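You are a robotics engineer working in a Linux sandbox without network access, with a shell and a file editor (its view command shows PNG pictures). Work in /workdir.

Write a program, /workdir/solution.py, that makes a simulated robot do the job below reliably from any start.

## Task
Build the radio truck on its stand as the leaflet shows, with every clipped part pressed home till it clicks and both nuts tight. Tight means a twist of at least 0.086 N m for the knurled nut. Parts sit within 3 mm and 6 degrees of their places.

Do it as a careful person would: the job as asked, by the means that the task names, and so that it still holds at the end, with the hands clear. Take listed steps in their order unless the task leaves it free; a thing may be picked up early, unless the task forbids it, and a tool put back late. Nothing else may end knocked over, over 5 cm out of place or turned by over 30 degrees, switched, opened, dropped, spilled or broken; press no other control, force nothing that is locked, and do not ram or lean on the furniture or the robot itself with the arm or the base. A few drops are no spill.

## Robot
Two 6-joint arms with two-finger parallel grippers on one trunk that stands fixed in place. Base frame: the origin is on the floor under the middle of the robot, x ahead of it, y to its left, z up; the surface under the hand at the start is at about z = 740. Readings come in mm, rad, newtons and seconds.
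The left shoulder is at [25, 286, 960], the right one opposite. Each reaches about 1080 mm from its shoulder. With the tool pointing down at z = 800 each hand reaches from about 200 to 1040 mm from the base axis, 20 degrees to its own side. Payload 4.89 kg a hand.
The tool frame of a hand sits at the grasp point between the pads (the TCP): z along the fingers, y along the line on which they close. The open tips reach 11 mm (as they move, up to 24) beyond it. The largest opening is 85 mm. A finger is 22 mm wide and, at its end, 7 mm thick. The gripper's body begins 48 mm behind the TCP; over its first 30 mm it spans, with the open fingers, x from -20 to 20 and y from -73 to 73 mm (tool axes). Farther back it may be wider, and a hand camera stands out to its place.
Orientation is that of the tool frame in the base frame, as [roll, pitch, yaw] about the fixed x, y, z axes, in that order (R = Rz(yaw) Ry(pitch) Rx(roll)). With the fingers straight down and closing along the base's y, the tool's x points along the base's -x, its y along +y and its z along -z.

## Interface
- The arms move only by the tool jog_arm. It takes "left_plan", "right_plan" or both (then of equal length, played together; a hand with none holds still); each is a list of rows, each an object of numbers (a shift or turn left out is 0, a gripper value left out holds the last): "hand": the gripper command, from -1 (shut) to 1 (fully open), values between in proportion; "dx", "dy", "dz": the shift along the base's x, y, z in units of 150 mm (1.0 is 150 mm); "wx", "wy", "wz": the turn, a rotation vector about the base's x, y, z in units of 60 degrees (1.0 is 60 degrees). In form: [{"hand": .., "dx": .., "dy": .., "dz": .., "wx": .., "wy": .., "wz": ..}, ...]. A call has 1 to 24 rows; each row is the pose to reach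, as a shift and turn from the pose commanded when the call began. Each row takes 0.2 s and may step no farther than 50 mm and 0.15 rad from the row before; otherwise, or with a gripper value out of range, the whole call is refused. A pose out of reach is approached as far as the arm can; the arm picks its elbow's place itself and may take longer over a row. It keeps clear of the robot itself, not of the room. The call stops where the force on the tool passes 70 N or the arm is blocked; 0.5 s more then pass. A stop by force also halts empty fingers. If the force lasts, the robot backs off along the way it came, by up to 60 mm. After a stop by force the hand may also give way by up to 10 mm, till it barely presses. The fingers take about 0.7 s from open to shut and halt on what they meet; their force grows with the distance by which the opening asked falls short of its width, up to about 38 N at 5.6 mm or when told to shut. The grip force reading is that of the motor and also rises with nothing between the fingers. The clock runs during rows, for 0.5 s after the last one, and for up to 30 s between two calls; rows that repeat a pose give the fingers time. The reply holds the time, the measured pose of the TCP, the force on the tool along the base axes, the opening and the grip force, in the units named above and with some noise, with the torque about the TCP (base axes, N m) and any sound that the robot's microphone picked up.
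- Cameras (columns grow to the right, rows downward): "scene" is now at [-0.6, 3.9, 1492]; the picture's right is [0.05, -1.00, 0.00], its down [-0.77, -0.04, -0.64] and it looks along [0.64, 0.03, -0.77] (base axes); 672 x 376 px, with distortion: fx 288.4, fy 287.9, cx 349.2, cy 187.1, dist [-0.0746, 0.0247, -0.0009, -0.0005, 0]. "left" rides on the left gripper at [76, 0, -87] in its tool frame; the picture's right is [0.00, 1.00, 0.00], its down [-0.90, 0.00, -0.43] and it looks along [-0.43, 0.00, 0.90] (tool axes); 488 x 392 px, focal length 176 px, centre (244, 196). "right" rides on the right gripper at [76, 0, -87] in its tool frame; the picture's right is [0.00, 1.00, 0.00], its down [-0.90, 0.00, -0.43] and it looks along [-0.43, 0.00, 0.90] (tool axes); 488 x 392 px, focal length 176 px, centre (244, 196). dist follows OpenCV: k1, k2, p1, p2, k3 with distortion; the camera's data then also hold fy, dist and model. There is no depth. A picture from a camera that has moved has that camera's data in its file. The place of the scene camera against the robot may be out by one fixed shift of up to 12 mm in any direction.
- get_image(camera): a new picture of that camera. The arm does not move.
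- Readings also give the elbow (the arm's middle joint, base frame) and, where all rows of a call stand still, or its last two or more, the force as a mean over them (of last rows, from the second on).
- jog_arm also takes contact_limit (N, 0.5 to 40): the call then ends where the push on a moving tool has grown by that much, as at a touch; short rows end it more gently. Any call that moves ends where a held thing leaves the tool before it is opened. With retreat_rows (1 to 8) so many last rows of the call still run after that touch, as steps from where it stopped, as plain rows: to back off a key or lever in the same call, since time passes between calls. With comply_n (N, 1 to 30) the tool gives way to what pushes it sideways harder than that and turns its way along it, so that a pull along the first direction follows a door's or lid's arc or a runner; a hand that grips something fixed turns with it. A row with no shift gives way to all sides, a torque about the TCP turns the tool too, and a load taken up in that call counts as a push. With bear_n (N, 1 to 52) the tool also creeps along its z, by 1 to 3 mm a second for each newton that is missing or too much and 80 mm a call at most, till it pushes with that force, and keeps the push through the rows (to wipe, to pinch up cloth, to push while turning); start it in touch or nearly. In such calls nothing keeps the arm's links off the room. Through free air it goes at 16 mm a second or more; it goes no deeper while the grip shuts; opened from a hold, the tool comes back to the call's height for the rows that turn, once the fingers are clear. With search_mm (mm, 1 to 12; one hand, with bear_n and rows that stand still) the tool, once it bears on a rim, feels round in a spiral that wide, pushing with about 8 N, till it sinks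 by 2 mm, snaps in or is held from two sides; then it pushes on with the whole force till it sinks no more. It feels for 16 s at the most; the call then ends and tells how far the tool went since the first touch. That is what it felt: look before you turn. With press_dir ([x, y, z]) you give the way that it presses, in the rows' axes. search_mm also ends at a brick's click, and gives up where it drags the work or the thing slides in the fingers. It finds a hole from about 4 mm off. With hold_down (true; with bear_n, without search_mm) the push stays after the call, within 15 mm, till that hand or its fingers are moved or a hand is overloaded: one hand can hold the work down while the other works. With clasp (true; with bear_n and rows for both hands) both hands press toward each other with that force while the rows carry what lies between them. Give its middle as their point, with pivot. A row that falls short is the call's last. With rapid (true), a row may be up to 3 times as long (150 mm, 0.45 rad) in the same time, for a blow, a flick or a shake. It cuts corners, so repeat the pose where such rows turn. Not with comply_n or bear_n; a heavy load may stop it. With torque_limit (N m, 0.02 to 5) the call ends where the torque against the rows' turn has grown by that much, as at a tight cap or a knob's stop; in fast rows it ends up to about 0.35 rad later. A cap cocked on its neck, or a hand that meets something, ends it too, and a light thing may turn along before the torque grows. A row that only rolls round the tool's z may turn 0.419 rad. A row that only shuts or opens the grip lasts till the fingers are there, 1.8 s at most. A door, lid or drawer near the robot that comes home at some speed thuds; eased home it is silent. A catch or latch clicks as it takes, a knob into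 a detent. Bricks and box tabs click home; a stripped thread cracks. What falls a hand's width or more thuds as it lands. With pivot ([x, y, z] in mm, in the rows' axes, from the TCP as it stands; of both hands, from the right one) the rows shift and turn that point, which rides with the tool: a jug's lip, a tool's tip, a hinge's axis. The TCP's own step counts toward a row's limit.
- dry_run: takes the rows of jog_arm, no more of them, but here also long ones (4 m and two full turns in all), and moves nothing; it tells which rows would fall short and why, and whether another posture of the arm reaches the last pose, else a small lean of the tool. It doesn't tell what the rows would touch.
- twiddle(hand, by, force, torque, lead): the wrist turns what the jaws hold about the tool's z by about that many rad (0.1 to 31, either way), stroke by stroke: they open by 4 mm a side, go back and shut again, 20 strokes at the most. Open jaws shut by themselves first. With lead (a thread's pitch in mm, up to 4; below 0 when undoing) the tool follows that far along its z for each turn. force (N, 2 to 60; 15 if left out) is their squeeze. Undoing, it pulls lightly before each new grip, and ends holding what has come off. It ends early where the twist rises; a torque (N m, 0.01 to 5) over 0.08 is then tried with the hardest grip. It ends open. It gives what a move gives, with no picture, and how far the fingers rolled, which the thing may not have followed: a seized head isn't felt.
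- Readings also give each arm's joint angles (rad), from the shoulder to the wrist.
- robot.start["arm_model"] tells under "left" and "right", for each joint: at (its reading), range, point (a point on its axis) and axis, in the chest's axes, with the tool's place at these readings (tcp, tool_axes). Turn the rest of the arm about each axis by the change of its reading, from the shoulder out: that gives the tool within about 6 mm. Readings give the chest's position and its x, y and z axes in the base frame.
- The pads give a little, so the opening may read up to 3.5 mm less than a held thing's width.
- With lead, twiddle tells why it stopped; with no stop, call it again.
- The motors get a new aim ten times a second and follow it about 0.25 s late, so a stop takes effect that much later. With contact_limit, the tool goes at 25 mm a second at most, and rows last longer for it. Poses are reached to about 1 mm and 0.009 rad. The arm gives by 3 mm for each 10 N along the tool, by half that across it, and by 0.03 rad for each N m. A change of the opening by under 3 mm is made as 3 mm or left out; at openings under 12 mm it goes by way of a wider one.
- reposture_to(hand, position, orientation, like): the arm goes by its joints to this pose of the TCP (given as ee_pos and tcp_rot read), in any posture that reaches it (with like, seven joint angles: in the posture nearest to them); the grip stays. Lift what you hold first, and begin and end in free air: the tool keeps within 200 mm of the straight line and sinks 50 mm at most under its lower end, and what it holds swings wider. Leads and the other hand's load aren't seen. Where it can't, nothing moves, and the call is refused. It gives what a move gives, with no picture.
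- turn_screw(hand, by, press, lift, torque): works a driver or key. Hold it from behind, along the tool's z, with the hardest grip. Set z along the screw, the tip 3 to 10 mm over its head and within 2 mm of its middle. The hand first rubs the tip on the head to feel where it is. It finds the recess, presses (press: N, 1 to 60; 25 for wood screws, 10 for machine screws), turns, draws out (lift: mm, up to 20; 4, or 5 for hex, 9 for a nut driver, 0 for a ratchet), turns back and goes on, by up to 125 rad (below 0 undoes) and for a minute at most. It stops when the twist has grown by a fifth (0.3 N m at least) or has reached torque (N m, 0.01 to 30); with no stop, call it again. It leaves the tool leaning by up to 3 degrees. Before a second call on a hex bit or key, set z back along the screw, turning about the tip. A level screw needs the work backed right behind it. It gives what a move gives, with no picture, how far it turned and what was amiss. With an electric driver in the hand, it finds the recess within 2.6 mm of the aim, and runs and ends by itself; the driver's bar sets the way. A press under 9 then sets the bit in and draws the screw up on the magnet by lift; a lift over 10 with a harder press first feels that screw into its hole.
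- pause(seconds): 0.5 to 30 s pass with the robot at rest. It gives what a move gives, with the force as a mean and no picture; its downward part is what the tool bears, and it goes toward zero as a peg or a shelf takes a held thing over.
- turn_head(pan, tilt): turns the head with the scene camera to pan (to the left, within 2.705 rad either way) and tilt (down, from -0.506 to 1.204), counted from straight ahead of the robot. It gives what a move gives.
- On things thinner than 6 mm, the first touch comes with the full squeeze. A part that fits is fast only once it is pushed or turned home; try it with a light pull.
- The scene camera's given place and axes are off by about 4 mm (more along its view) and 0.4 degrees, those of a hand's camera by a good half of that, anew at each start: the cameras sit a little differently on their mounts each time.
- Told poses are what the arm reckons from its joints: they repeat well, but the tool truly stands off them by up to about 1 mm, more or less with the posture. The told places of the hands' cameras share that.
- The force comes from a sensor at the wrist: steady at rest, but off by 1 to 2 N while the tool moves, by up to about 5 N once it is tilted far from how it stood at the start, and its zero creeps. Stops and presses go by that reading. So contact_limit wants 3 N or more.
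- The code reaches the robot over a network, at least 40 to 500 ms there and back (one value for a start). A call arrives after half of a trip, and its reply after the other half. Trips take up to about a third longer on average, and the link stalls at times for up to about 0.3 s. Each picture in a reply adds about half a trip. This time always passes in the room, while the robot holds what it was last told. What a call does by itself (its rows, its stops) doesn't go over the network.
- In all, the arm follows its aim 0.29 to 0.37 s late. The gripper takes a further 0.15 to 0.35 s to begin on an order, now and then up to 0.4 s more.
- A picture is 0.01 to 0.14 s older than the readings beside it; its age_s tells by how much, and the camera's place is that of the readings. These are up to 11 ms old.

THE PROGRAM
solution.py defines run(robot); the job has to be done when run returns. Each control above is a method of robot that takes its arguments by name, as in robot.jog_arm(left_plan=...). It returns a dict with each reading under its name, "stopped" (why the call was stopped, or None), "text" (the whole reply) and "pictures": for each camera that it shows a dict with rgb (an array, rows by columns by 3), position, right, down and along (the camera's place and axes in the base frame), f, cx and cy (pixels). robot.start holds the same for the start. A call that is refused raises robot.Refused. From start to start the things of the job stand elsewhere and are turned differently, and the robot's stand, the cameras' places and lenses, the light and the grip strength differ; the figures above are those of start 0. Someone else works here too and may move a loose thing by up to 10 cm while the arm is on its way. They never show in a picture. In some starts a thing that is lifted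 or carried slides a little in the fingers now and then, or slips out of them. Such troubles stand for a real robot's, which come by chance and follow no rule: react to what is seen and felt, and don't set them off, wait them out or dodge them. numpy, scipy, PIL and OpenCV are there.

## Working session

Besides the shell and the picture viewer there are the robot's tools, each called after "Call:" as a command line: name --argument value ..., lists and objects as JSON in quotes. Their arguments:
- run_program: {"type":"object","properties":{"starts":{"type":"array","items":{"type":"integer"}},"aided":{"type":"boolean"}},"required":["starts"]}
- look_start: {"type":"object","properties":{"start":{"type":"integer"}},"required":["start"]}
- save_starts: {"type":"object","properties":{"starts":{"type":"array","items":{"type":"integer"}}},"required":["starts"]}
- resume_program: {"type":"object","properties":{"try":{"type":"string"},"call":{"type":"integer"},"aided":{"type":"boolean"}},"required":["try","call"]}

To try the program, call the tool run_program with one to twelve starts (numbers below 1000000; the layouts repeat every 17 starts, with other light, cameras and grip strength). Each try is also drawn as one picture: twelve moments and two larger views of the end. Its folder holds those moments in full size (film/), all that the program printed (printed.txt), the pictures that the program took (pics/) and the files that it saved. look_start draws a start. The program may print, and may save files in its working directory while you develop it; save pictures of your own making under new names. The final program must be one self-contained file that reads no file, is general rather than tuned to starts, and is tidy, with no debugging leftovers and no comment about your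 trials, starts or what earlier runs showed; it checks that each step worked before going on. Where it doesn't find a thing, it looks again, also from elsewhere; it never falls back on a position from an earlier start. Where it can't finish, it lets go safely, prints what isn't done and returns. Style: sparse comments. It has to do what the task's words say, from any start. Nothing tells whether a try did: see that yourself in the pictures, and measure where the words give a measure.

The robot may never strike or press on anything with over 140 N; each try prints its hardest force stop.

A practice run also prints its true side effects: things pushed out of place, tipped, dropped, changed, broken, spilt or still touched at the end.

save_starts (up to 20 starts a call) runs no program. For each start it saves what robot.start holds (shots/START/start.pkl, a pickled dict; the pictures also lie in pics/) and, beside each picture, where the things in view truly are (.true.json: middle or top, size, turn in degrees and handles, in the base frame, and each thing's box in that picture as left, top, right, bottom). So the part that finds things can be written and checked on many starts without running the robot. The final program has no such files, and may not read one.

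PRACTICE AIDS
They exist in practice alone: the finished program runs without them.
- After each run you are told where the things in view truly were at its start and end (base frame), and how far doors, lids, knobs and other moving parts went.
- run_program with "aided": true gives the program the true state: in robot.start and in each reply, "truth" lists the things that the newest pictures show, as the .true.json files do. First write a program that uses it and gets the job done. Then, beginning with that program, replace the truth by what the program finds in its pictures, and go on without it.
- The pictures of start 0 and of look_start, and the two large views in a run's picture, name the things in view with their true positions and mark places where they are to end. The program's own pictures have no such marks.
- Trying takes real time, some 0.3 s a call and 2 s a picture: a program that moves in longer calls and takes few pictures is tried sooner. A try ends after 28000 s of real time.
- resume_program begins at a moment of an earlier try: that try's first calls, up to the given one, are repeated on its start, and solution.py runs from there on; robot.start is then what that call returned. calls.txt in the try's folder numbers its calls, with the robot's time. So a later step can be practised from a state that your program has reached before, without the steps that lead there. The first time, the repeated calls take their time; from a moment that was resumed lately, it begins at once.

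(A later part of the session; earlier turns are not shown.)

```bash
cd /workdir; cat src/d_arm.py src/e_scene.py src/f_look.py
```

```text
# ---------------------------------------------------------------- the arms

DOWN = turn(EY, 180)
WIDEST = 85.3


class Trouble(Exception):
    """A step did not go as planned; it can be tried anew."""


class Arm:
    def __init__(self, robot, name):
        self.robot, self.name = robot, name
        self.side = 1 if name == 'left' else -1
        model = robot.start['arm_model'][name]
        chest = pose(robot.start['chest position'], np.transpose(robot.start['chest axes']))
        self.moving = [i for i, (low, high) in enumerate(model['range']) if high > low]
        self.zero, self.limits = np.array(model['at'])[self.moving], np.array(model['range'])[self.moving]
        self.points = apply(chest, np.array(model['point'])[self.moving])
        self.axes = unit(np.array(model['axis'])[self.moving] @ chest[:3, :3].T)
        self.home = chest @ pose(model['tcp'], Rotation.from_matrix(np.transpose(model['tool_axes'])).as_matrix())
        self.mount = np.zeros(6)
        self.read(robot.start)
        self.aim = self.tool

    def read(self, reply):
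        def reading(key):
            return np.array(reply[f'{self.name}_{key}'], float)

        self.tool = pose(reading('ee_pos'), Rotation.from_euler('xyz', reading('tcp_rot')).as_matrix())
        self.joints, self.force, self.torque = reading('joint angles')[self.moving], reading('wrist_force'), reading('torque')
        self.opening, self.stopped, self.text = float(reading('opening')), reply['stopped'], reply['text']

    def chain(self, joints):
        """The tool's pose and the joints' points and axes."""
        moved, points, axes = np.eye(4), [], []
        for point, axis, turned in zip(self.points, self.axes, rotation(self.axes * (joints - self.zero)[:, None])):
            points.append(apply(moved, point))
            axes.append(moved[:3, :3] @ axis)
            moved = moved @ pose(point - turned @ point, turned)
        return moved @ self.home, np.array(points), np.array(axes)

    def solve(self, goal, joints=None):
        """The joint angles for a pose of the tool, with the arm's posture kept; None where there are none."""
        joints = (self.zero if joints is None else joints).copy()
        for _ in range(25):
            tool, points, axes = self.chain(joints)
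            twist = (swing(tool[:3, 2], goal[:3, 2]) @ tool[:3, :3]).T @ goal[:3, :3]
            roll = np.arctan2(twist[1, 0], twist[0, 0])
            joints[5] += roll * (axes[5] @ tool[:3, 2])
            error = difference(goal, tool @ turn(EZ, np.degrees(roll)))
            if np.linalg.norm(error * (1, 1, 1, 300, 300, 300)) < 0.3:
                joints[5] = (joints[5] + np.pi) % (2 * np.pi) - np.pi
                inside = (joints > self.limits[:, 0] + 0.04).all() and (joints < self.limits[:, 1] - 0.04).all()
                return joints if inside and joints[2] > 0.3 and 0.4 < joints[4] < np.pi - 0.4 else None
            step = np.linalg.lstsq(np.c_[np.cross(axes, tool[:3, 3] - points), axes].T, error, rcond=None)[0]
            joints += step / max(1, abs(step).max() / 0.5)
        return None

    def line(self, start, goal):
        """Poses along a straight line, turning the way that the joints allow."""
        first, last = self.solve(start), self.solve(goal)
        small = np.linalg.norm(difference(goal, start)[3:]) < 0.5
        if not small and (first is None or last is None):
            raise Trouble('a pose is out of reach')
        for count in itertools.count(max(1, int(np.ceil(distance(start, goal) / 45)))):
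            shares = np.arange(1, count + 1) / count
            poses = [nudged(start, share * difference(goal, start)) for share in shares]
            if not small:
                for share, between in zip(shares[:-1], poses):
                    between[:3, :3] = self.chain(first + share * (last - first))[0][:3, :3]
            if max(np.linalg.norm(difference(a, b)[3:]) for a, b in itertools.pairwise([start] + poses)) < 0.14:
                return poses

    def follow(self, poses, opening=None, rest=0, **options):
        """Moves through the poses and stays at the last for some rows; returns why it stopped, if it did."""
        poses = poses + poses[-1:] * rest
        grip = {} if opening is None else {'hand': float(np.clip(2 * opening / WIDEST - 1, -1, 1))}
        for first in range(0, len(poses), 24):
            steps = [difference(p, self.aim) / np.repeat((150, np.pi / 3), 3) for p in poses[first:first + 24]]
            rows = [dict(zip(('dx', 'dy', 'dz', 'wx', 'wy', 'wz'), step.tolist()), **grip) for step in steps]
            self.read(self.robot.jog_arm(**{f'{self.name}_plan': rows}, **options))
            self.aim = self.tool if self.stopped or 'bear_n' in options else poses[first:first + 24][-1]
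            if np.linalg.norm(difference(self.tool, self.aim)[:3]) > 1.5:
                note('  off aim', difference(self.tool, self.aim) * [1, 1, 1, 57, 57, 57], self.force)
            if self.stopped:
                break
        return self.stopped

    def move(self, goal, opening=None, rest=0, **options):
        return self.follow(self.line(self.aim, goal), opening, rest, **options)

    def settle(self, goal):
        """In free air: steers the measured pose onto the goal."""
        error = difference(goal, self.tool)
        if np.linalg.norm(error[:3]) > 1.2 or np.linalg.norm(error[3:]) > 0.015:
            self.aim = self.tool
            self.move(goal, rest=1)
        note('settled', difference(self.tool, goal) * [1, 1, 1, 57, 57, 57])

    def grip(self, opening):
        self.follow([self.aim], opening)

    def look(self):
        return View(self.robot.get_image(camera=self.name)['pictures'][self.name], self.mount, self.tool, self.opening)


def upright(position, yaw=0.0, tilt=0.0):
    """The tool pointing down; a tilt leans it so that its camera comes lower and looks flatter."""
    return pose(position) @ turn(EZ, yaw) @ turn(EY, -tilt) @ DOWN


def viewpoint(target, yaw, tilt, height, off_axis=15):
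    """The pose from which the camera, at this height above the target, sees it just beyond the fingers."""
    tool = upright((0, 0, 0), yaw, tilt)
    sight = tool[:3, :3] @ (-np.sin(np.radians(off_axis)), 0, np.cos(np.radians(off_axis)))
    return pose(target + sight * height / sight[2] - apply(tool, CAMERA[:3, 3])) @ tool


# ---------------------------------------------------------------- what stands where, and the ways between

class Thing:
    def __init__(self, kind, place):
        self.kind, self.solid, self.place = kind, SOLIDS[kind], place

    @property
    def middle(self):
        return apply(self.place, self.solid.middle)


def levelled(place):
    return pose(place[:3, 3], swing(place[:3, 2], EZ) @ place[:3, :3])


class Scene:
    def __init__(self, truck):
        self.truck, self.room = truck, levelled(truck)
        self.loose, self.fitted = [], []
        self.table = truck[2, 3] + TABLE

    def floor(self, points):
        board = levelled(self.truck)
        local = (points[..., :2] - board[:2, 3]) @ board[:2, :2]
        return self.table + (BOARD_TOP - TABLE) * ((local > BOARD_SPAN[0]) & (local < BOARD_SPAN[1])).all(-1)

    def built(self):
        """The truck so far; the places of fitted things count from the chassis."""
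        return [(SOLIDS['chassis'], self.truck)] + [(thing.solid, self.truck @ thing.place) for thing in self.fitted]

    def assembly(self):
        """The truck so far as one solid."""
        return Solid(SOLIDS['chassis'].pieces + [(apply(thing.place, points), colour) for thing in self.fitted for points, colour in thing.solid.pieces], 3)

    def obstacles(self, without=None):
        fixed = [(ROOM, self.room), (NEIGHBOURS, self.room), (FIXTURES, levelled(self.truck))]
        return fixed + self.built() + [(thing.solid, thing.place) for thing in self.loose if thing is not without]


def clearance(solid, place, obstacles, within=15.0):
    lowest = apply(place, solid.corners)[:, 2].min()
    for other, other_place in obstacles:
        if other_place[2, :3] @ other.middle + abs(other_place[2, :3]) @ (other.high - other.middle) + other_place[2, 3] > lowest - within:
            within = gap(solid, place, other, other_place, within)
            if within < 0:
                break
    return within


def arm_clearance(arm, tool, scene):
    """How far the forearm and wrist stay from the room and from the tops of things; negative out of reach."""
    joints = arm.solve(tool)
    if joints is None:
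        return -99.0
    _, _, elbow, wrist, knuckle, flange = arm.chain(joints)[1]
    outward, last = unit(wrist - knuckle), flange - 100 * tool[:3, 2]
    balls = np.vstack([np.linspace(elbow, wrist, 5), elbow + 60 * outward, wrist + 35 * outward, knuckle, last, last - 25 * tool[:3, 2], flange])
    return min(ROOM.depth(apply(inverse(scene.room), balls)).min(), balls[:, 2].min() - scene.table - 75) - 62


def at_height(tool, height):
    return shift(z=max(0.0, height - tool[2, 3])) @ tool


def routes(start, goal, table):
    """Corners to pass: first straight up, across and down, ever higher; then detours through the open middle."""
    for height in [0] + list(table + np.arange(110, 420, 40)):
        yield [at_height(start, height), at_height(goal, height)]
    for _ in range(60):
        first, last = (shift(z=RANDOM.uniform(0, 120)) @ tool for tool in (start, goal))
        near = (start, goal)[RANDOM.integers(2)]
        yield [first, pose((RANDOM.uniform(400, 650), near[1, 3] * RANDOM.uniform(0.3, 1), table + RANDOM.uniform(130, 330)), near[:3, :3]), last]


def find_way(arm, scene, goal, opening, load=None):
    """Poses that lead to the goal and keep the arm, the hand and its load clear; None where there are none."""
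    carried = [(gripper(round(opening)), np.eye(4))] + ([load] if load else [])
    obstacles = scene.obstacles()

    def room_at(tool):
        return min(clearance(solid, tool @ place, obstacles) for solid, place in carried)

    def passable(tool, margin):
        aside = [np.linalg.norm(tool[:2, 3] - end[:2, 3]) for end, _, _ in ends]
        lowest = min(apply(tool @ place, solid.corners)[:, 2].min() for solid, place in carried)
        if min(aside) > 40 and lowest < scene.table + 82:
            return False
        return room_at(tool) >= min([margin] + [room - 0.5 + away * margin / 80 for (_, room, _), away in zip(ends, aside)])

    ends = [(end, room_at(end), arm_clearance(arm, end, scene)) for end in (arm.aim, goal)]
    least = max(-40, min([0] + [arm_room for _, _, arm_room in ends]) - 4)
    for margin in (12, 4):
        for corners in routes(arm.aim, goal, scene.table):
            try:
                way = [p for a, b in itertools.pairwise([arm.aim] + corners + [goal]) if not np.allclose(a, b) for p in arm.line(a, b)]
            except Trouble:
                continue
            between = [nudged(a, share * difference(b, a)) for a, b in itertools.pairwise([arm.aim] + way) for share in (1 / 3, 2 / 3, 1)]
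            if all(passable(tool, margin) for tool in between) and all(arm_clearance(arm, tool, scene) > least for tool in way):
                return way or [goal]
    return None


# ---------------------------------------------------------------- looking

def parking(arm):
    return upright((320, 350 * arm.side, 1100))


class Looker:
    def __init__(self, robot):
        self.arms = [Arm(robot, 'left'), Arm(robot, 'right')]
        self.scene = None
        self.views = []

    def travel(self, arm, goal, opening=None, load=None, rest=1):
        for other in self.arms:
            if other is not arm and distance(other.aim, parking(other)) > 5:
                self.go(other, parking(other), WIDEST)
        self.go(arm, goal, opening, load, rest)

    def go(self, arm, goal, opening=None, load=None, rest=0):
        way = find_way(arm, self.scene, goal, arm.opening if opening is None else opening, load)
        if way is None:
            raise Trouble(f'the {arm.name} arm has no clear way')
        if arm.follow(way, opening, rest):
            raise Trouble(f'the {arm.name} arm was stopped: {arm.stopped}')

    def can_stand(self, arm, tool):
        return arm_clearance(arm, tool, self.scene) > 0 and clearance(gripper(85), tool, self.scene.obstacles()) > 12

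    def look_from(self, arm, tool):
        self.travel(arm, tool, WIDEST, rest=2)
        return arm.look()

    def find_truck(self):
        chassis = SOLIDS['chassis']
        table = 740.0
        grid = np.stack(np.meshgrid(np.arange(300, 950, 3.0), np.arange(-450, 450, 3.0), [table - TABLE]), -1)[:, :, 0]
        for x, y in ((480, 200), (400, 170), (560, 260)):
            for arm in self.arms:
                arm.move(at_height(arm.aim, table + 310), WIDEST)
                arm.move(upright((x, y * arm.side, table + 310)), rest=1)
            views = [arm.look() for arm in self.arms]
            places = [search(chassis, GREY, [EZ], point, views, lambda _: table - TABLE + chassis.low[2], 2000, 0)[0][1]
                      for point in blobs(GREY, grid, views, 60, 5)]
            scores = [np.subtract(*agreement(chassis, place, views)) for place in places]
            if max(scores, default=0) > 0.5:
                place = places[np.argmax(scores)]
                return place if place[0, 1] > 0 else place @ turn(EZ, 180)
        raise Trouble('the chassis is not to be seen')

    def calibrate(self, arm):
        """Looks at the chassis from all round, which places both it and the camera on its mount."""
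        chassis, truck = SOLIDS['chassis'], self.scene.truck
        views = []
        for yaw, tilt, height in ((-140, 20, 180), (-85, 28, 165), (-30, 0, 260), (25, 15, 185), (80, 28, 165), (135, 0, 200)):
            for less in (0, 15, 30):
                tool = viewpoint(truck[:3, 3], arm.side * (yaw - less * np.sign(yaw)), tilt, height)
                if self.can_stand(arm, tool):
                    views.append(self.look_from(arm, tool))
                    break

        def fit(guess):
            arm.mount[:] = 0
            guess = pose((*guess[:2, 3], self.scene.table - TABLE), levelled(guess)[:3, :3])
            return *refine(chassis, guess, views, (9, 9, 0.7, 0.001, 0.001, 0.1), (9, 9, 7, 6, 5, 4, 4, 3, 3, 2, 2, 1.5), calibrate=True), arm.mount.copy()

        fits = [fit(truck @ turn(EZ, yaw)) for yaw in (0, -2, 2, -4, 4)]
        place = max(fits, key=lambda entry: entry[1])[0]
        fits += [fit(place), fit(place @ turn(EZ, 180))]
        place, support, arm.mount[:] = max(fits, key=lambda entry: entry[1])
        note('calibrated', arm.name, fmt(place), [round(fit[1], 2) for fit in fits])
        self.scene.truck, self.scene.room, self.scene.table = place, levelled(place), place[2, 3] + TABLE
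        return views

    def survey(self, arm):
        views = []
        for row, y in enumerate((-95, 55, 205)):
            for x in (90, 245, 400)[::1 - 2 * (row % 2)]:
                for lean in (0, 10, 20):
                    tool = pose(apply(self.scene.room, np.array([-arm.side * x, y, 165]))) @ turn(EX, lean * arm.side) @ DOWN
                    if self.can_stand(arm, tool):
                        views.append(self.look_from(arm, tool))
                        break
        return views

    def close_views(self, arm, thing):
        """Up to three views of a thing, from well apart."""
        height = 135 + 0.6 * thing.solid.radius
        yaws = []
        for lean, more in ((22, 0), (10, 30), (0, 70)):
            for yaw in sorted(range(-180, 180, 15), key=lambda yaw: min(abs(yaw + arm.side * 20 - k) for k in (-110, 0, 110))):
                tool = viewpoint(thing.middle, yaw, lean, height + more)
                if len(yaws) < 3 and all(abs((yaw - other + 180) % 360 - 180) > 70 for other, _ in yaws) and self.can_stand(arm, tool):
                    yaws.append((yaw, tool))
        tools = sorted((tool for _, tool in yaws), key=lambda tool: arm.solve(tool)[5])
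        return [self.look_from(arm, tool) for tool in (tools if arm.joints[5] < 0 else tools[::-1])]
```

```bash
cd /workdir; cat src/g_find.py src/h_grasp.py src/i_build.py; echo ------; cat dev/rec.py dev/x.py dev/e4.py; echo -----; cat tools/lib.py tools/mock.py tools/build.py
```

```text
# ---------------------------------------------------------------- finding the loose parts

def normalised(kind, place):
    """A part that is round about its y is taken to lie with its z as nearly upward as can be."""
    if KINDS[kind].round_about == 'y' and angle(abs(place[:3, 1]), EZ) > 5:
        x = unit(np.cross(place[:3, 1], EZ))
        return pose(place[:3, 3], np.c_[x, place[:3, 1], np.cross(x, place[:3, 1])])
    return place


def bench_grid(scene, around=None):
    """Points over the bench, or over a patch of it, and which of them a loose part may cover."""
    low, high = np.array([-590.0, -260]), np.array([480.0, 340])
    if around is not None:
        middle = apply(inverse(scene.room), around)[:2]
        low, high = middle - 135, middle + 135
    local = np.stack(np.meshgrid(np.arange(low[0], high[0], 3), np.arange(low[1], high[1], 3), [TABLE + 8]), -1)[:, :, 0]
    flat = local.reshape(-1, 3)
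    allowed = (ROOM.depth(flat) > 3) & (NEIGHBOURS.depth(flat) > 0) & (abs(flat[:, :2]) > (138, 34)).any(1)
    return apply(scene.room, local), allowed.reshape(local.shape[:2])


def candidates(kind, scene, views, around=None):
    """Places where a part of this kind may lie, likeliest first, each with its merit."""
    solid, (colour, count, ups, _, _) = SOLIDS[kind], KINDS[kind]
    size = min((solid.high - solid.low).min(), 30)
    grid, allowed = bench_grid(scene, around)
    grid[..., 2] = scene.floor(grid) + size / 2
    found = []
    for point in blobs(colour, grid, views, size, count + 6, allowed):
        if near := nearest_views(views, point, 4):
            score, place = search(solid, colour, ups, point, near, scene.floor)[0]
            found.append((score * (1 - 2 * agreement(solid, place, near)[1]), Thing(kind, normalised(kind, place))))
    distinct = []
    for merit, thing in sorted(found, key=lambda entry: -entry[0]):
        if merit > 0 and all(np.linalg.norm(thing.middle - other.middle) > solid.radius for _, other in distinct):
            distinct.append((merit, thing))
    return distinct


def take_stock(scene, views, wanted):
    """Finds so many of each kind, large things first, so that small ones are not mistaken for pieces of them."""
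    scene.loose = [Thing('aerial', scene.truck @ AERIAL_HOLDER)] * wanted['aerial']
    for view in views:
        for solid, place in scene.built() + [(thing.solid, thing.place) for thing in scene.loose]:
            view.explain(solid, place)
    for kind in KINDS:
        for _, thing in candidates(kind, scene, views)[:wanted[kind]] if wanted[kind] and kind != 'aerial' else ():
            scene.loose.append(thing)
            for view in views:
                view.explain(thing.solid, thing.place)


def rested(thing, scene, views, screens):
    """The pose refined by its edges; where the part lies flat, with that as a further hint."""
    solid = thing.solid
    place, support = refine(solid, thing.place, views, (4, 4, 4, 0.15, 0.15, 0.3), screens=screens)
    place = normalised(thing.kind, place)
    up = min(np.vstack([np.eye(3), -np.eye(3)]), key=lambda axis: angle(place[:3, :3] @ axis, EZ))
    flat = pose(place[:3, 3], swing(place[:3, :3] @ up, EZ) @ place[:3, :3])
    corners = apply(flat, solid.corners)
    drop = corners[:, 2].min() - scene.floor(apply(flat, solid.middle))
    if angle(place[:3, :3] @ up, EZ) < 3 + 80 / solid.radius and abs(drop) < 3:
        level = refine(solid, shift(z=-drop) @ flat, views, (4, 4, 0.3, 0.002, 0.002, 0.3), (3, 2, 2, 1.5), screens)
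        if level[1] > support - 0.03:
            return level
    return place, support


def identify(thing, scene, views):
    """Tells from close views which way up and round the part lies; returns the pose, its agreement and its support."""
    solid, kind = thing.solid, KINDS[thing.kind]
    screens = [(other, place) for other, place in scene.obstacles(thing)[2:] if np.linalg.norm(apply(place, other.middle) - thing.middle) < other.radius + 90]
    places = [thing.place]
    if kind.colour is not None:
        guesses = search(solid, kind.colour, kind.ups, thing.middle, views, scene.floor, 1000)
        places += [place for score, place in guesses if score > 0.7 * guesses[0][0]][:6]
        if kind.round_about in (None, 'y'):
            places += [pose(apply(place, solid.middle)) @ turn(EZ, 180) @ pose(-place[:3, :3] @ solid.middle, place[:3, :3]) for place in places[:3]]
    fits = []
    for place in places:
        place, support = rested(Thing(thing.kind, place), scene, views, screens)
        fits.append((place, np.subtract(*agreement(solid, place, views)), support))
    return sorted(fits, key=lambda fit: -fit[2] - 0.3 * fit[1])


# ---------------------------------------------------------------- choosing a grasp

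# The tool's pose counts from the part.
Grasp = collections.namedtuple('Grasp', 'tool width cost')
Plan = collections.namedtuple('Plan', 'arm grasp start end opening cost')


@functools.cache
def grasps(kind):
    found = []
    for axis, width, point, depth, cost in KINDS[kind].pinches:
        for side, degrees, less, slide in itertools.product(BOTH, range(0, 360, 10), (0, 2, 4), (0, -2.5, 2.5, -5, 5)):
            along = rotation(axis * np.radians(degrees)) @ (EX if axis[2] else -EZ)
            axes = np.c_[np.cross(side * axis, along), side * axis, along]
            tool = pose(point + axes @ (slide, 0, depth - less - finger_tip(width)), axes)
            found.append(Grasp(tool, width, cost + 0.4 * less + 0.15 * abs(slide)))
    return found


def equivalents(kind, place):
    count = {'half': 2, 'z': 12}.get(KINDS[kind].round_about, 1)
    places = [place @ turn(EZ, 360 * k / count) for k in range(count)]
    return places + [place @ turn(EZ, 180)] * (kind == 'plain axle')


def tilt(tool):
    return angle(tool[:3, 2], -EZ)


def stance_cost(arm, tool, width, opening, scene, obstacles, retreat):
    """What speaks against gripping here and leaving along the retreat; infinite where the hand does not fit."""
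    room = 5.0
    for back, spread in ((0, opening), (0, width), (12, opening), (30, opening), (55, opening)):
        room = clearance(gripper(round(spread)), pose(back * retreat) @ tool, obstacles, room)
        if room < 0.4:
            return np.inf
    if min(arm_clearance(arm, pose(back * retreat) @ tool, scene) for back in (0, 90)) < 0:
        return np.inf
    return 2.5 / room + 0.1 * arm.solve(tool)[5] ** 2


def plan_move(arms, scene, thing, ends, most_tilt=25, end_weight=1.0):
    """The best way to take a thing and to bring it to one of these poses; None where there is none."""
    obstacles = scene.obstacles(thing)
    options = []
    for index, grasp in enumerate(grasps(thing.kind)):
        for start in equivalents(thing.kind, thing.place):
            tilts = tilt(start @ grasp.tool), tilt(ends[0] @ grasp.tool)
            if tilts[0] < 66 and tilts[1] <= most_tilt + 0.1:
                for arm in arms:
                    across = max(0, arm.side * (scene.truck[1, 3] - thing.middle[1])) / 100
                    options.append((grasp.cost + (tilts[0] / 25) ** 2 + end_weight * tilts[1] / 8 + across, arm, index, start))

    @functools.cache
    def best_end(arm, index):
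        tool, width, _ = grasps(thing.kind)[index]
        if gap(gripper(round(width + 3)), tool, thing.solid, np.eye(4)) < 0.5:
            return np.inf, None
        return min(((stance_cost(arm, end @ tool, width, width + 3, scene, obstacles, EZ), end) for end in ends), key=lambda entry: entry[0])

    best = Plan(None, None, None, None, None, np.inf)
    for cost, arm, index, start in sorted(options, key=lambda option: option[0]):
        if cost + 1.5 > best.cost:
            break
        grasp = grasps(thing.kind)[index]
        tool = start @ grasp.tool
        for spare, price in ((14, 0), (7, 1.5)):
            opening = min(grasp.width + spare, WIDEST)
            first = cost + price + stance_cost(arm, tool, grasp.width, opening, scene, obstacles, -tool[:3, 2])
            if first < best.cost and gap(gripper(round(opening)), grasp.tool, thing.solid, np.eye(4)) > 1:
                last, end = best_end(arm, index)
                best = min(best, Plan(arm, grasp, start, end, opening, first + last), key=lambda plan: plan.cost)
                break
    return best if best.arm else None


# ---------------------------------------------------------------- handling

class Builder(Looker):
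    def pick(self, plan, thing):
        arm, tool = plan.arm, plan.start @ plan.grasp.tool
        self.travel(arm, tool @ shift(z=-40), plan.opening, rest=2)
        arm.settle(tool @ shift(z=-40))
        view = arm.look()
        place, support = refine(thing.solid, plan.start, [view], (1, 1, 0.3, 0.01, 0.01, 0.03), (3, 2, 2, 1.5))
        note('hover', view.index, difference(place, plan.start) * [1, 1, 1, 57, 57, 57], round(support, 2), agreement(thing.solid, place, [view]))
        arm.move(tool @ shift(z=-14))
        arm.move(tool, rest=1, contact_limit=6)
        note('at', difference(arm.tool, tool) * [1, 1, 1, 57, 57, 57], arm.force)
        held = inverse(arm.tool) @ plan.start
        arm.grip(0)
        note('gripped', arm.opening, plan.grasp.width, arm.force)
        self.scene.loose.remove(thing)
        arm.move(shift(z=25) @ arm.aim)
        nominal = inverse(plan.grasp.tool)
        return pose((held[0, 3], nominal[1, 3], held[2, 3]), nominal[:3, :3])

    def sight(self, arm, solid, held):
        """Finds the held part and the truck in one picture."""
        view = arm.look()
        tool = view.tool
        assembly = self.scene.assembly()
        place, support = refine(solid, tool @ held, [view], (1.5, 0.3, 1.5, 0.02, 0.03, 0.02), (4, 3, 2, 2, 1.5), frame=tool[:3, :3])
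        truck, other = refine(assembly, self.scene.truck, [view], (2, 2, 0.3, 0.001, 0.001, 0.02), (5, 3, 2, 2, 1.5), [(solid, place)])
        note('sight', view.index, 'held', difference(inverse(tool) @ place, held) * [1, 1, 1, 57, 57, 57], round(support, 2),
             'truck', difference(truck, self.scene.truck) * [1, 1, 1, 57, 57, 57], round(other, 2))
        self.scene.truck = truck
        return inverse(tool) @ place
------


import pickle, time, traceback, os, json
np.set_printoptions(precision=2, suppress=True, linewidth=170)
LOG = []
NOTES = open('notes.txt', 'w')
def fmt(T): return f"{T[:3,3].round(1)} {Rotation.from_matrix(T[:3,:3]).as_euler('xyz',True).round(1)}"
def note(*a): print(f'[{COUNT[0]}]', *a, file=NOTES, flush=True)
COUNT = [0]
class Proxy:
    def __init__(self, robot): self.r = robot; self.start = robot.start; self.Refused = robot.Refused
    def __getattr__(self, name):
        f = getattr(self.r, name)
        def call(**kw):
            reply = f(**kw); COUNT[0] += 1
            extra = {k: v for k, v in kw.items() if not k.endswith('_plan') and k not in ('camera', 'press_dir')}
            lines = [l for l in reply['text'].split('\n') if l and not l.startswith(('left', 'right', 'time', 'chest', 'head', 'stopped in', 'truth'))]
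            if name == 'get_image': lines = [l for l in lines if 'heard' in l]
            if reply['stopped'] or lines: note('   ', name, extra, '->', (reply['stopped'] or '').replace('the force on the tool changed by as much as was asked','touch').split('; the comm')[0][:160], '|', ' '.join(lines)[:300])
            return reply
        return call
def _look(self, tag=''):
    reply = self.robot.get_image(camera=self.name)
    view = View(reply['pictures'][self.name], self.mount, self.tool, self.opening)
    view.index = len(LOG)
    LOG.append(dict(hand=self.name, pic=reply['pictures'][self.name], tool=self.tool, opening=self.opening, tag=tag, truth=reply.get('truth'), joints=self.joints, call=COUNT[0]))
    return view
Arm.look = _look
def dump(k=None, **extra):
    if k is not None and k.scene is not None: extra.update(mount={a.name: a.mount for a in k.arms}, truck=k.scene.truck)
    pickle.dump(dict(log=LOG, **extra), open('log.pkl', 'wb'))
def checkpoint(k, name, **extra):
    st = dict(call=COUNT[0], start={key: v for key, v in k.arms[0].robot.start.items() if key != 'pictures'}, truck=k.scene.truck, room=k.scene.room, table=k.scene.table,
              loose=[(t.kind, t.place) for t in k.scene.loose], fitted=[(t.kind, t.place) for t in k.scene.fitted],
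              arms=[{f: getattr(a, f) for f in ('mount', 'aim', 'tool', 'joints', 'opening')} for a in k.arms], **extra)
    pickle.dump(st, open(f'cp_{name}.pkl', 'wb')); note('checkpoint', name)
def restore(cls, robot, path):
    st = pickle.load(open(path, 'rb')); COUNT[0] = st['call']
    robot.start = st['start']; k = cls(robot)
    k.scene = Scene(st['truck']); k.scene.room, k.scene.table = st['room'], st['table']
    k.scene.loose = [Thing(*t) for t in st['loose']]; k.scene.fitted = [Thing(*t) for t in st['fitted']]
    for a, f in zip(k.arms, st['arms']): a.__dict__.update(f)
    return k, st
def rel(k,arm,held): return fmt(inverse(k.scene.truck)@arm.tool@held)
def fetch(k,step,**kw):
    seat=k.scene.truck@step.seat; solid=SOLIDS[step.kind]
    thing=max((t for t in k.scene.loose if t.kind==step.kind),key=lambda t:t.place[2,2])
    t0=time.process_time()
    plan=plan_move(k.arms,k.scene,thing,equivalents(step.kind,seat),**kw)
    note('=====',step.kind,plan.arm.name,fmt(plan.grasp.tool),round(plan.cost,1),round(time.process_time()-t0,1))
    arm=plan.arm; end=inverse(k.scene.truck)@plan.end
    held=k.pick(plan,thing)
    k.travel(arm,k.scene.truck@shift(z=step.entry+8)@end@inverse(held),None,(solid,held),rest=2)
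    held=k.sight(arm,solid,held)
    return arm,held,end,plan
def insert(k,step,arm,held,end,plan,forces):
    goal=k.scene.truck@end@inverse(held)
    arm.move(shift(z=step.entry+2)@goal,rest=1); arm.settle(shift(z=step.entry+2)@goal); note('above',rel(k,arm,held),arm.force)
    arm.move(shift(z=-4)@goal,contact_limit=4); note('touch',rel(k,arm,held),arm.force,arm.torque)
    for f in forces:
        arm.follow([arm.aim],rest=4,bear_n=f,press_dir=[0,0,-1]); note('borne',f,rel(k,arm,held),arm.force,arm.torque)
        if 'snap' in arm.text: break
def leave(k,step,arm,plan,end,look=True):
    arm.grip(plan.grasp.width+4); note('released',fmt(arm.tool),arm.force)
    arm.move(shift(z=50)@arm.aim,rest=1); arm.aim=arm.tool
    if look:
        views=k.close_views(arm,Thing(step.kind,k.scene.truck@end))
        truck,_=refine(k.scene.assembly(),k.scene.truck,views,(2,2,.5,.001,.001,.02),screens=[(SOLIDS[step.kind],k.scene.truck@end)])
        place,sup=refine(SOLIDS[step.kind],truck@end,views,(5,5,5,.1,.1,.1),screens=k.scene.built())
        note('result',[v.index for v in views],fmt(inverse(truck)@place),round(sup,2),'truck',fmt(truck))
        k.scene.truck=truck
    k.scene.fitted.append(Thing(step.kind,end))
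NAMES={'geared axle':'geared axle','plain axle':'plain axle','battery pack':'battery','battery strap':'strap','truck body':'body','truck motor':'motor','axle keeper':'keeper','steering servo':'servo','receiver':'receiver','knurled nut':'nut','bumper':'bumper','post stopper':'stopper','spoiler':'spoiler','lamp bar':'lamp bar','aerial tube':'aerial'}
def run(robot):
    robot=Proxy(robot); k=Looker(robot)
    try:
        k.scene=Scene(k.find_truck())
        k.scene.loose.append(Thing('aerial',k.scene.truck@AERIAL_HOLDER))
        views=[]
        for a in k.arms[::-1]:
            views+=k.calibrate(a)+k.survey(a)
        take_stock(k.scene,views,{n:kind.count for n,kind in KINDS.items()})
        checkpoint(k,'stock',survey=[v.index for v in views])
        true=[]
        for e in LOG:
            for t in e['truth'] or []:
                if t['name'] in NAMES and not any(n==NAMES[t['name']] and np.linalg.norm(p-t['centre'])<3 for n,p in true): true.append((NAMES[t['name']],np.array(t['centre'],float)))
        note('true',len(true))
        extra=[Thing(n,pose(p-SOLIDS[n].middle)) for n,p in true if not any(t.kind==n and np.linalg.norm(t.middle-p)<14 for t in k.scene.loose)]
        note('missed',[t.kind for t in extra])
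        close=[]
        for t in sorted(k.scene.loose+extra,key=lambda t:-t.middle[1]):
            arm=k.arms[0 if t.middle[1]>k.scene.truck[1,3] else 1]
            vs=k.close_views(arm,t); close.append((t.kind,t.place,[v.index for v in vs],t in extra))
            note(t.kind,len(vs),fmt(t.place))
        checkpoint(k,'close',close=close,true=true)
    finally:
        dump(k); print(len(LOG),time.process_time())
-----
import sys,pickle,glob,time,os; sys.path.insert(0,'/workdir/tools')
from m import *
for f in sorted(glob.glob('/workdir/src/[a-y]*.py')): exec(compile(open(f).read(),f,'exec'))
def note(*a): pass
np.set_printoptions(precision=2,suppress=True,linewidth=170)
def P6(p,yaw=0,pitch=0,roll=0): return pose(p,Rotation.from_euler('xyz',[roll,pitch,yaw],True).as_matrix())
def fmt(T): return f"{T[:3,3].round(1)} {Rotation.from_matrix(T[:3,:3]).as_euler('xyz',True).round(1)}"
def bright(im): return np.clip(255*(im/255*240/max(30,np.percentile(im,99)))**.7,0,255).astype(np.uint8)
def show(S,T,v,size=None,px=300,centre=None,dots=True,extra=()):
    size=size or S.radius*2.4; c=apply(T,S.middle if centre is None else np.array(centre,float)); o=v.camera[:3,3]; d=c-o; r=np.linalg.norm(d); d/=r
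    ex=unit(np.cross(d,EZ)); ey=np.cross(d,ex)
    uu,vv=np.meshgrid(np.arange(px),np.arange(px))
    m=v.project(c+(ex*(uu[...,None]-px/2)+ey*(vv[...,None]-px/2))*size/px).astype(np.float32)
    im=bright(cv2.remap(v.rgb[...,::-1],m,None,cv2.INTER_CUBIC))
    for (s,t),col in zip(([(S,T)] if dots else [])+list(extra),[(255,255,0)]+[(255,0,255)]*30):
        P=apply(t,s.outline(apply(inverse(t),o),.2)[0])-o
        q=np.c_[P@ex,P@ey]/(P@d)[:,None]*r*px/size+px/2
        for a in q[(abs(q)<5000).all(1)]: cv2.circle(im,(int(a[0]*16),int(a[1]*16)),16,col,-1,cv2.LINE_AA,4)
    return im
def overlay(v,items,sc=2):
    im=up(bright(v.rgb[...,::-1]),sc)
    for s,t in items:
        P=apply(t,s.outline(apply(inverse(t),v.camera[:3,3]),.2)[0]); P=P[apply(inverse(v.camera),P)[:,2]>20]; q=(v.project(P)+.5)*sc-.5
        for a in q[(abs(q)<5000).all(1)]: cv2.circle(im,(int(a[0]*16),int(a[1]*16)),10,(255,255,0),-1,cv2.LINE_AA,4)
    return im
def tool_of(s,h): return pose(s[h+'_ee_pos'],Rotation.from_euler('xyz',s[h+'_tcp_rot']).as_matrix())
def save(name,ims,cols): cv2.imwrite(f'/workdir/v/{name}.png',mont(ims,cols))
def load(path):
    d=pickle.load(open(path if path.endswith('.pkl') else path+'/log.pkl','rb')); return d
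def views_of(d,idx,mounts):
    out=[]
    for i in idx:
        e=d['log'][i]; v=View(e['pic'],mounts[e['hand']],e['tool'],e['opening']); v.index=i; out.append(v)
    return out
def ortho(views,T,xr,yr,z,sc=6,grid=10):
    X,Y=np.meshgrid(np.arange(xr[0],xr[1],1/sc),np.arange(yr[1],yr[0],-1/sc)); P=apply(T,np.stack([X,Y,np.full_like(X,z)],-1))
    tot=0;w=1e-6
    for v in views:
        q=v.project(P).astype(np.float32); im=cv2.remap(v.rgb[...,::-1].astype(np.float32),q,None,cv2.INTER_CUBIC); f=cv2.remap(v.free,q,None,cv2.INTER_NEAREST)[...,None]*(100/np.linalg.norm(P-v.camera[:3,3],axis=-1,keepdims=True))**3
        tot=tot+np.log(im.clip(0)+10)*f; w=w+f
    im=tot/w; im=im-cv2.GaussianBlur(im,(0,0),15*sc).mean(2,keepdims=True); im=np.clip(140+170*im,0,255).astype(np.uint8)
    for x in range(-(-xr[0]//grid)*grid,xr[1],grid):
        cv2.putText(im,str(x),(int((x-xr[0])*sc)-8,10),0,.35,(0,0,255),1)
        for y in range(-(-yr[0]//grid)*grid,yr[1],grid): cv2.circle(im,(int((x-xr[0])*sc),int((yr[1]-y)*sc)),1,(0,0,255),-1)
    for y in range(-(-yr[0]//grid)*grid,yr[1],grid): cv2.putText(im,str(y),(0,int((yr[1]-y)*sc)+3),0,.35,(0,0,255),1)
    return im
import pickle,numpy as np
from scipy.spatial.transform import Rotation as R_
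class Mock:
    class Refused(Exception): pass
    def __init__(s,k):
        s.start=pickle.load(open(f'/workdir/shots/{k}/start.pkl','rb')); s.r=dict(s.start); s.calls=0; s.rows=0
    def jog_arm(s,**kw):
        s.calls+=1
        for h in ('left','right'):
            if h+'_plan' in kw:
                rows=kw[h+'_plan']; assert 1<=len(rows)<=24; s.rows+=len(rows); pp=np.zeros(3); pw=R_.identity()
                for r in rows:
                    p=np.array([r['dx'],r['dy'],r['dz']])*150; w=R_.from_rotvec(np.array([r['wx'],r['wy'],r['wz']])*np.pi/3)
                    assert np.linalg.norm(p-pp)<=50 and (w*pw.inv()).magnitude()<=.15; pp,pw=p,w
                s.r[h+'_ee_pos']=np.array(s.r[h+'_ee_pos'])+p; s.r[h+'_tcp_rot']=(w*R_.from_euler('xyz',s.r[h+'_tcp_rot'])).as_euler('xyz')
                if 'hand' in r: s.r[h+'_opening']=42.65*(r['hand']+1)
        return s.r
    def get_image(s,camera): return s.start
import sys,glob
parts=[open(f).read() for f in sorted(glob.glob('/workdir/src/[a-y]*.py'))]
if len(sys.argv)>1: parts+=[open('/workdir/dev/rec.py').read()]+[open(f'/workdir/dev/{n}.py').read() for n in sys.argv[1:]]
else: parts.append(open('/workdir/src/z_run.py').read())
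open('/workdir/solution.py','w').write(''.join(parts))
compile(''.join(parts),'solution.py','exec')
```

```bash
cd /workdir; ls /tmp/*.py; cat /tmp/id.py /tmp/id2.py /tmp/v3.py /tmp/pal.py /tmp/pal2.py; ls runs; du -sh runs; df -h /workdir | tail -1
```

```text
/tmp/a.py
/tmp/d1.py
/tmp/id.py
/tmp/id2.py
/tmp/l.py
/tmp/leaf.py
/tmp/pal.py
/tmp/pal2.py
/tmp/plan.py
/tmp/t1.py
/tmp/t2.py
/tmp/t3.py
/tmp/t4.py
/tmp/t5.py
/tmp/t6.py
/tmp/t7.py
/tmp/t8.py
/tmp/t9.py
/tmp/v1.py
/tmp/v2.py
/tmp/v3.py
exec(open('/workdir/tools/lib.py').read())
NAMES={'geared axle':'geared axle','plain axle':'plain axle','battery pack':'battery','battery strap':'strap','truck body':'body','truck motor':'motor','axle keeper':'keeper','steering servo':'servo','receiver':'receiver','knurled nut':'nut','bumper':'bumper','post stopper':'stopper','spoiler':'spoiler','lamp bar':'lamp bar','aerial tube':'aerial'}
def rundir(n): return glob.glob(f'/workdir/runs/02[56]_start{n}')[0]
def setup(n):
    r=rundir(n); d=load(r); st=load(r+'/cp_close.pkl')
    sc=Scene(st['truck']); sc.room,sc.table=st['room'],st['table']; sc.loose=[Thing(*t) for t in st['loose']]
    return d,st,sc
def truths(d,idx):
    out=[]
    for i in idx:
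        for t in d['log'][i]['truth'] or []:
            if t['name'] in NAMES and not any(o['name']==t['name'] and o['centre']==t['centre'] for o in out): out.append(t)
    return out
def job(n):
    d,st,sc=setup(n); out=[]
    for kind,place,idx,extra in st['close']:
        if not idx: continue
        vs=views_of(d,idx,d['mount'])
        t=next((t for t in sc.loose if t.kind==kind and np.allclose(t.place,place)),None) or Thing(kind,place)
        t0=time.time(); fits=identify(t,sc,vs)
        tr=[x for x in truths(d,range(len(d['log']))) if NAMES[x['name']]==kind]
        mid=apply(fits[0][0],t.solid.middle)
        tr=min(tr,key=lambda x:np.linalg.norm(mid-x['centre'])) if tr else None
        out.append(dict(n=n,kind=kind,guess=place,idx=idx,extra=extra,fits=fits,truth=tr,time=time.time()-t0))
    return out
if __name__=='__main__':
    import multiprocessing as mp
    with mp.Pool(2) as p: res=sum(p.map(job,range(17),1),[])
    pickle.dump(res,open('/tmp/id.pkl','wb'))
exec(open('/workdir/tools/lib.py').read())
res=pickle.load(open('/tmp/id.pkl','rb'))
for kind in (sys.argv[1:] or KINDS):
    rs=[r for r in res if r['kind']==kind]; good=[]
    print('==',kind,len(rs),'time',round(np.mean([r['time'] for r in rs]),1))
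    for r in rs:
        p,m,s=r['fits'][0]; mid=apply(p,SOLIDS[kind].middle); t=r['truth']
        e=mid-t['centre'] if t else np.full(3,np.nan); tl=angle(p[:3,2],EZ)
        dy=(np.degrees(np.arctan2(p[1,0],p[0,0]))-t['yaw']+180)%360-180 if t else 0
        bad=not np.linalg.norm(e)<2.2 or (t and abs(tl-t['tilt'])>4 and abs(180-tl-t['tilt'])>4 and KINDS[kind].round_about!='y')
        if bad: print('  ',r['n'],'X' if r['extra'] else '',len(r['idx']),'err',e.round(1),'tilt',round(tl),t and t['tilt'],'dyaw',round(dy),'m %.2f s %.2f'%(m,s))
        else: good.append((m,s,*e))
    if good: g=np.array(good); print('   good',len(g),'match',g[:,0].min().round(2),np.median(g[:,0]).round(2),'support',g[:,1].min().round(2),np.median(g[:,1]).round(2),'err',g[:,2:].mean(0),g[:,2:].std(0))
exec(open('/tmp/id.py').read().split("if __name__")[0])
res=pickle.load(open('/tmp/id.pkl','rb'))
kind=sys.argv[1]; ns=[int(a) for a in sys.argv[2].split(',')]; size=float(sys.argv[3]); px=int(sys.argv[4]); cols=int(sys.argv[5]); dots=len(sys.argv)>6
ims=[]
for n in ns:
    d=load(rundir(n))
    for r in res:
        if r['n']==n and r['kind']==kind:
            p,m,s=r['fits'][0]; vs=views_of(d,r['idx'],d['mount'])
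            for j in range(3):
                im=show(SOLIDS[kind],p,vs[j],size,px,None,dots) if j<len(vs) else np.zeros((px,px,3),np.uint8)
                if j==0: cv2.putText(im,f"{n} up{(p[2,:3]).round(1)}".replace(' ',''),(2,12),0,.4,(0,0,255),1)
                if j==1: cv2.putText(im,f"{m:.2f} {s:.2f}",(2,12),0,.4,(0,0,255),1)
                ims.append(im)
save('a',ims,cols)
exec(open('/tmp/id.py').read().split("if __name__")[0])
res=pickle.load(open('/tmp/id.pkl','rb'))
def shades_of(v):
    logs=np.log(cv2.GaussianBlur(v.rgb.astype(np.float32),(0,0),0.7)+8)
    sh=np.dstack([logs[...,0]-logs[...,1],logs[...,1]-logs[...,2],logs.mean(2)])
    wooden=(abs(sh[...,0]-0.15)<0.2)&(abs(sh[...,1]-0.4)<0.25)&(sh[...,2]>3.6)&(v.free>0)
    sh-=np.median(sh[wooden],axis=0) if wooden.sum()>500 else (0.14,0.35,4.8)
    w=((abs(sh[...,0])<0.1)&(abs(sh[...,1])<0.13)&(v.free>0)).astype(np.float32)
    pair=cv2.resize(np.dstack([w*sh[...,2],w]),None,fx=1/8,fy=1/8,interpolation=cv2.INTER_AREA)
    pair=cv2.GaussianBlur(pair,(0,0),1.2)+0.05*cv2.GaussianBlur(pair,(0,0),5)
    local=cv2.resize(pair[...,0]/(pair[...,1]+1e-3),v.free.shape[::-1])
    return np.dstack([sh,sh[...,2]-local]).reshape(-1,4)
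data=collections.defaultdict(list)
for n in range(17):
    d=load(rundir(n)); T=d['truck']
    for r in res:
        if r['n']!=n: continue
        p,m,s=r['fits'][0]; S=SOLIDS[r['kind']]; t=r['truth']
        if r['kind'] in('lamp bar','aerial'):
            if s<.6: continue
        elif not t or np.linalg.norm(apply(p,S.middle)-t['centre'])>3: continue
        for v in views_of(d,r['idx'],d['mount']):
            sh=shades_of(v); cells,col=v.draw(S,p,12); fr=v.free.ravel()[cells]>0
            if not cells.size: continue
            for c in set(col.ravel())-{-1,ANY}:
                mk=(cv2.erode((col==c).astype(np.uint8),np.ones((3,3),np.uint8))>0)&fr
                if mk.sum()>8 and r['kind']!='aerial': x=sh[cells[mk]]; data[c,r['kind']].append(x[RANDOM.integers(len(x),size=60)])
            away=cv2.distanceTransform((col<0).astype(np.uint8),cv2.DIST_L2,3); mk=(away>2.5)&(away<10)&fr
            if mk.sum()>8: x=sh[cells[mk]]; data[WOOD,'ring'].append(x[RANDOM.integers(len(x),size=30)])
    for v in views_of(d,range(2,30),d['mount']):
        sh=shades_of(v); cells,col=v.draw(SOLIDS['chassis'],T)
        if cells.size:
            mk=(cv2.erode((col==GREY).astype(np.uint8),np.ones((3,3),np.uint8))>0)&(v.free.ravel()[cells]>0)
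            if mk.sum()>50: x=sh[cells[mk]]; data[GREY,'chassis'].append(x[RANDOM.integers(len(x),size=30)])
        P=apply(T,np.c_[RANDOM.uniform(-25,25,20),RANDOM.uniform(-118,-110,20),np.full(20,-27)]); ok=v.sees(P)
        if ok.all(): data[WHITE,'label'].append(sh[v.cells(v.project(P))])
data={k:np.vstack(v) for k,v in data.items()}
pickle.dump(data,open('/tmp/pal.pkl','wb'))
for k in sorted(data): x=data[k]; q=np.percentile(x,[16,50,84],axis=0); print(k[0],k[1].ljust(12),len(x),q[1],(q[2]-q[0])/2, np.corrcoef(x[:,[0,1,3]].T)[[0,0,1],[1,2,2]])
import matplotlib; 
import pickle,numpy as np
np.set_printoptions(precision=2,suppress=True)
data=pickle.load(open('/tmp/pal.pkl','rb'))
N='WOOD BLACK GREY WHITE RED ORANGE YELLOW GREEN BLUE PURPLE'.split()
for c in range(10):
    x=np.vstack([v[:3000] if len(v)<3000 else v[np.random.choice(len(v),3000)] for k,v in data.items() if k[0]==c and k not in((1,'body'),(1,'bumper'))])[:,[0,1,3]]
    w=np.ones(len(x)); nu=8
    for _ in range(30):
        m=w@x/w.sum(); C=((x-m).T*w)@(x-m)/len(x); q=((x-m)@np.linalg.inv(C)*(x-m)).sum(1); w=(nu+3)/(nu+q)
    C+=np.diag([.02,.03,.08])**2
    s=np.sqrt(np.diag(C)); R=C/np.outer(s,s); f=lambda v:'('+', '.join(f'{a:.2f}'.rstrip('0').rstrip('.') if abs(a)>.005 else '0' for a in v)+')'
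    print(f"    {N[c]}: ({f(m)}, {f(s)}, {f(R[[0,0,1],[1,2,2]])}),")
002_start1
003_start0
004_start0
005_start0
007_start0
008_start0
008_start1
008_start2
008_start3
008_start4
008_start5
009_start0
009_start1
009_start2
009_start3
009_start4
009_start5
009_start6
009_start7
010_start0
010_start14
010_start5
010_start8
011_start14
012_start5
013_start0
014_start0
015_start0
016_start0
017_start0
018_start0
019_start0
020_start0
021_start0
022_start0
023_start0
024_start0
025_start1
025_start2
025_start3
025_start4
025_start5
025_start6
025_start7
025_start9
026_start0
026_start10
026_start11
026_start12
026_start13
026_start14
026_start15
026_start16
026_start8
2.1G	runs
/dev/vda        252G  3.7G   78G   5% /
```

View /workdir/start0/pics/000_scene.png

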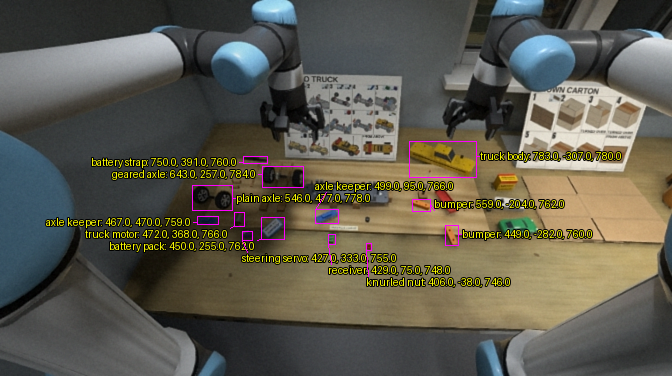

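```bash
cd /workdir; ls v | head -80; ls start0 start0/pics; cat /tmp/t8.py; cat /tmp/plan.py; cat tools/m.py
```

```text
a.png
b.png
c.png
det0.png
det1.png
det2.png
det3.png
det4.png
det5.png
det6.png
det7.png
start0:
pics

start0/pics:
000_left.json
000_left.png
000_right.json
000_right.png
000_scene.json
000_scene.png
exec(open('/workdir/tools/lib.py').read())
cal=pickle.load(open('/tmp/cal.pkl','rb'))
ALL=[EZ,-EZ,EX,-EX,EY,-EY]
KINDS={'body':(YELLOW,1,[EZ]),'geared axle':(BLACK,1,[EZ]),'plain axle':(BLACK,1,[EZ]),'spoiler':(RED,1,[EZ,-EZ,EX,-EX,EY]),'battery':(BLUE,1,[EZ,-EZ,EY]),
 'keeper':(BLUE,2,[EZ,-EZ,unit(EX+.7*EZ)]),'bumper':(ORANGE,2,[EZ,EX]),'motor':(GREY,1,[EZ,EY,-EY]),'servo':(PURPLE,1,[EZ,EY,-EY,EX,-EX]),'receiver':(GREEN,1,[EZ,-EZ,EY]),
 'strap':(BLACK,1,[EZ,-EZ,EY]),'lamp bar':(BLACK,1,[EZ,-EZ,EX,-EX]),'nut':(RED,2,[EZ,EX]),'stopper':(BLACK,2,[EZ,EX])}
NAMES={'truck body':'body','battery pack':'battery','axle keeper':'keeper','truck motor':'motor','steering servo':'servo','battery strap':'strap','knurled nut':'nut','post stopper':'stopper','light bar':'lamp bar'}
def detect(scene,views,verbose=False):
    for v in views:
        v.explain(SOLIDS['chassis'],scene.truck); v.explain(SOLIDS['aerial'],scene.truck@shift(255,17,-12))
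    local=np.stack(np.meshgrid(np.arange(-590,480,3.),np.arange(-260,340,3.),[0.]),-1)[:,:,0]
    grid=apply(scene.room,local)
    out=[]
    flat=(local+[0,0,TABLE+8]).reshape(-1,3)
    allowed=((ROOM.depth(flat)>3)&(NEIGHBOURS.depth(flat)>0)).reshape(grid.shape[:2])&((abs(local[...,:2])>(138,34)).any(-1))
    for kind,(colour,count,ups) in KINDS.items():
        solid=SOLIDS[kind]; size=(solid.high-solid.low).min()
        grid[...,2]=scene.floor(grid)+min(size/2,25)
        cands=[]
        for point in blobs(colour,grid,views,min(size,30),count+6,allowed):
            near=nearest_views(views,point,4)
            if not near: continue
            score,place=search(solid,colour,ups,point,near,scene.floor)[0]
            a=agreement(solid,place,near)
            cands.append((score,a,place))
        cands.sort(key=lambda c:-c[0]*(1-2*c[1][1]))
        got=[]
        for c in cands:
            if all(np.linalg.norm(apply(c[2],solid.middle)-apply(g[2],solid.middle))>solid.radius for g in got): got.append(c)
        for c in got[:count]:
            for v in views: v.explain(solid,c[2])
            out.append((kind,c))
        if verbose: print(kind,*[f'{c[0]*(1-2*c[1][1]):.0f}' for c in got[:count+1]],end='; ')
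    return out
if __name__=='__main__':
  for s in map(int,sys.argv[1:]):
    d=load(f'/workdir/runs/009_start{s}')
    m={h:cal[s,h][1] for h in ('left','right')}
    views=views_of(d,range(2,len(d['log'])),m)
    scene=Scene(cal[s,'left'][0])
    t0=time.time(); out=detect(scene,views,True); print('time',time.time()-t0)
    truth={}
    for e in d['log']:
        for t in e['truth'] or []: truth[t['name'],tuple(t['centre'])]=t
    ims=[]
    for kind,c in out:
        mid=apply(c[2],SOLIDS[kind].middle)
        ts=[t for t in truth.values() if NAMES.get(t['name'],t['name'])==kind]
        e=min([np.linalg.norm(mid-t['centre']) for t in ts],default=-1)
        if e>5 or e<0: print('  ERR',kind,round(e),np.round(c[1],2))
        im=show(SOLIDS[kind],c[2],nearest_views(views,mid,1)[0],px=200); cv2.putText(im,f"{kind} {e:.0f}",(2,12),0,.45,(0,0,255),1); ims.append(im)
    save(f'det{s}',ims,9)
exec(open('/workdir/tools/lib.py').read())
from mock import Mock
def fake(path):
    st=pickle.load(open(path,'rb')); r=Mock(0); r.start=st['start']; k=Builder(r)
    k.scene=Scene(st['truck']); k.scene.loose=[Thing(*t) for t in st['loose']]; return k
k=fake('runs/010_start0/cp_close.pkl')
for t in k.scene.loose:
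    if t.kind=='stopper': t.place=shift(640,-230,760.7) if t.place[1,3]>0 else shift(495,-32.2,760.7)
for step in STEPS[:int(sys.argv[1])]:
    thing=max((t for t in k.scene.loose if t.kind==step.kind),key=lambda t:t.place[2,2]); t0=time.time()
    plan=plan_move(k.arms,k.scene,thing,equivalents(step.kind,k.scene.truck@step.seat))
    print(step.kind,plan and (plan.arm.name,fmt(plan.grasp.tool),round(plan.cost,1)),round(time.time()-t0,1))
    k.scene.loose.remove(thing); k.scene.fitted.append(Thing(step.kind,step.seat))
import cv2,sys,numpy as np
def mont(ims,cols):
    h=max(i.shape[0] for i in ims); w=max(i.shape[1] for i in ims)
    rows=(len(ims)+cols-1)//cols
    o=np.zeros((rows*h,cols*w,3),np.uint8)
    for k,i in enumerate(ims): o[k//cols*h:k//cols*h+i.shape[0],k%cols*w:k%cols*w+i.shape[1]]=i
    return o
def up(i,s): return cv2.resize(i,None,fx=s,fy=s,interpolation=cv2.INTER_CUBIC)
```

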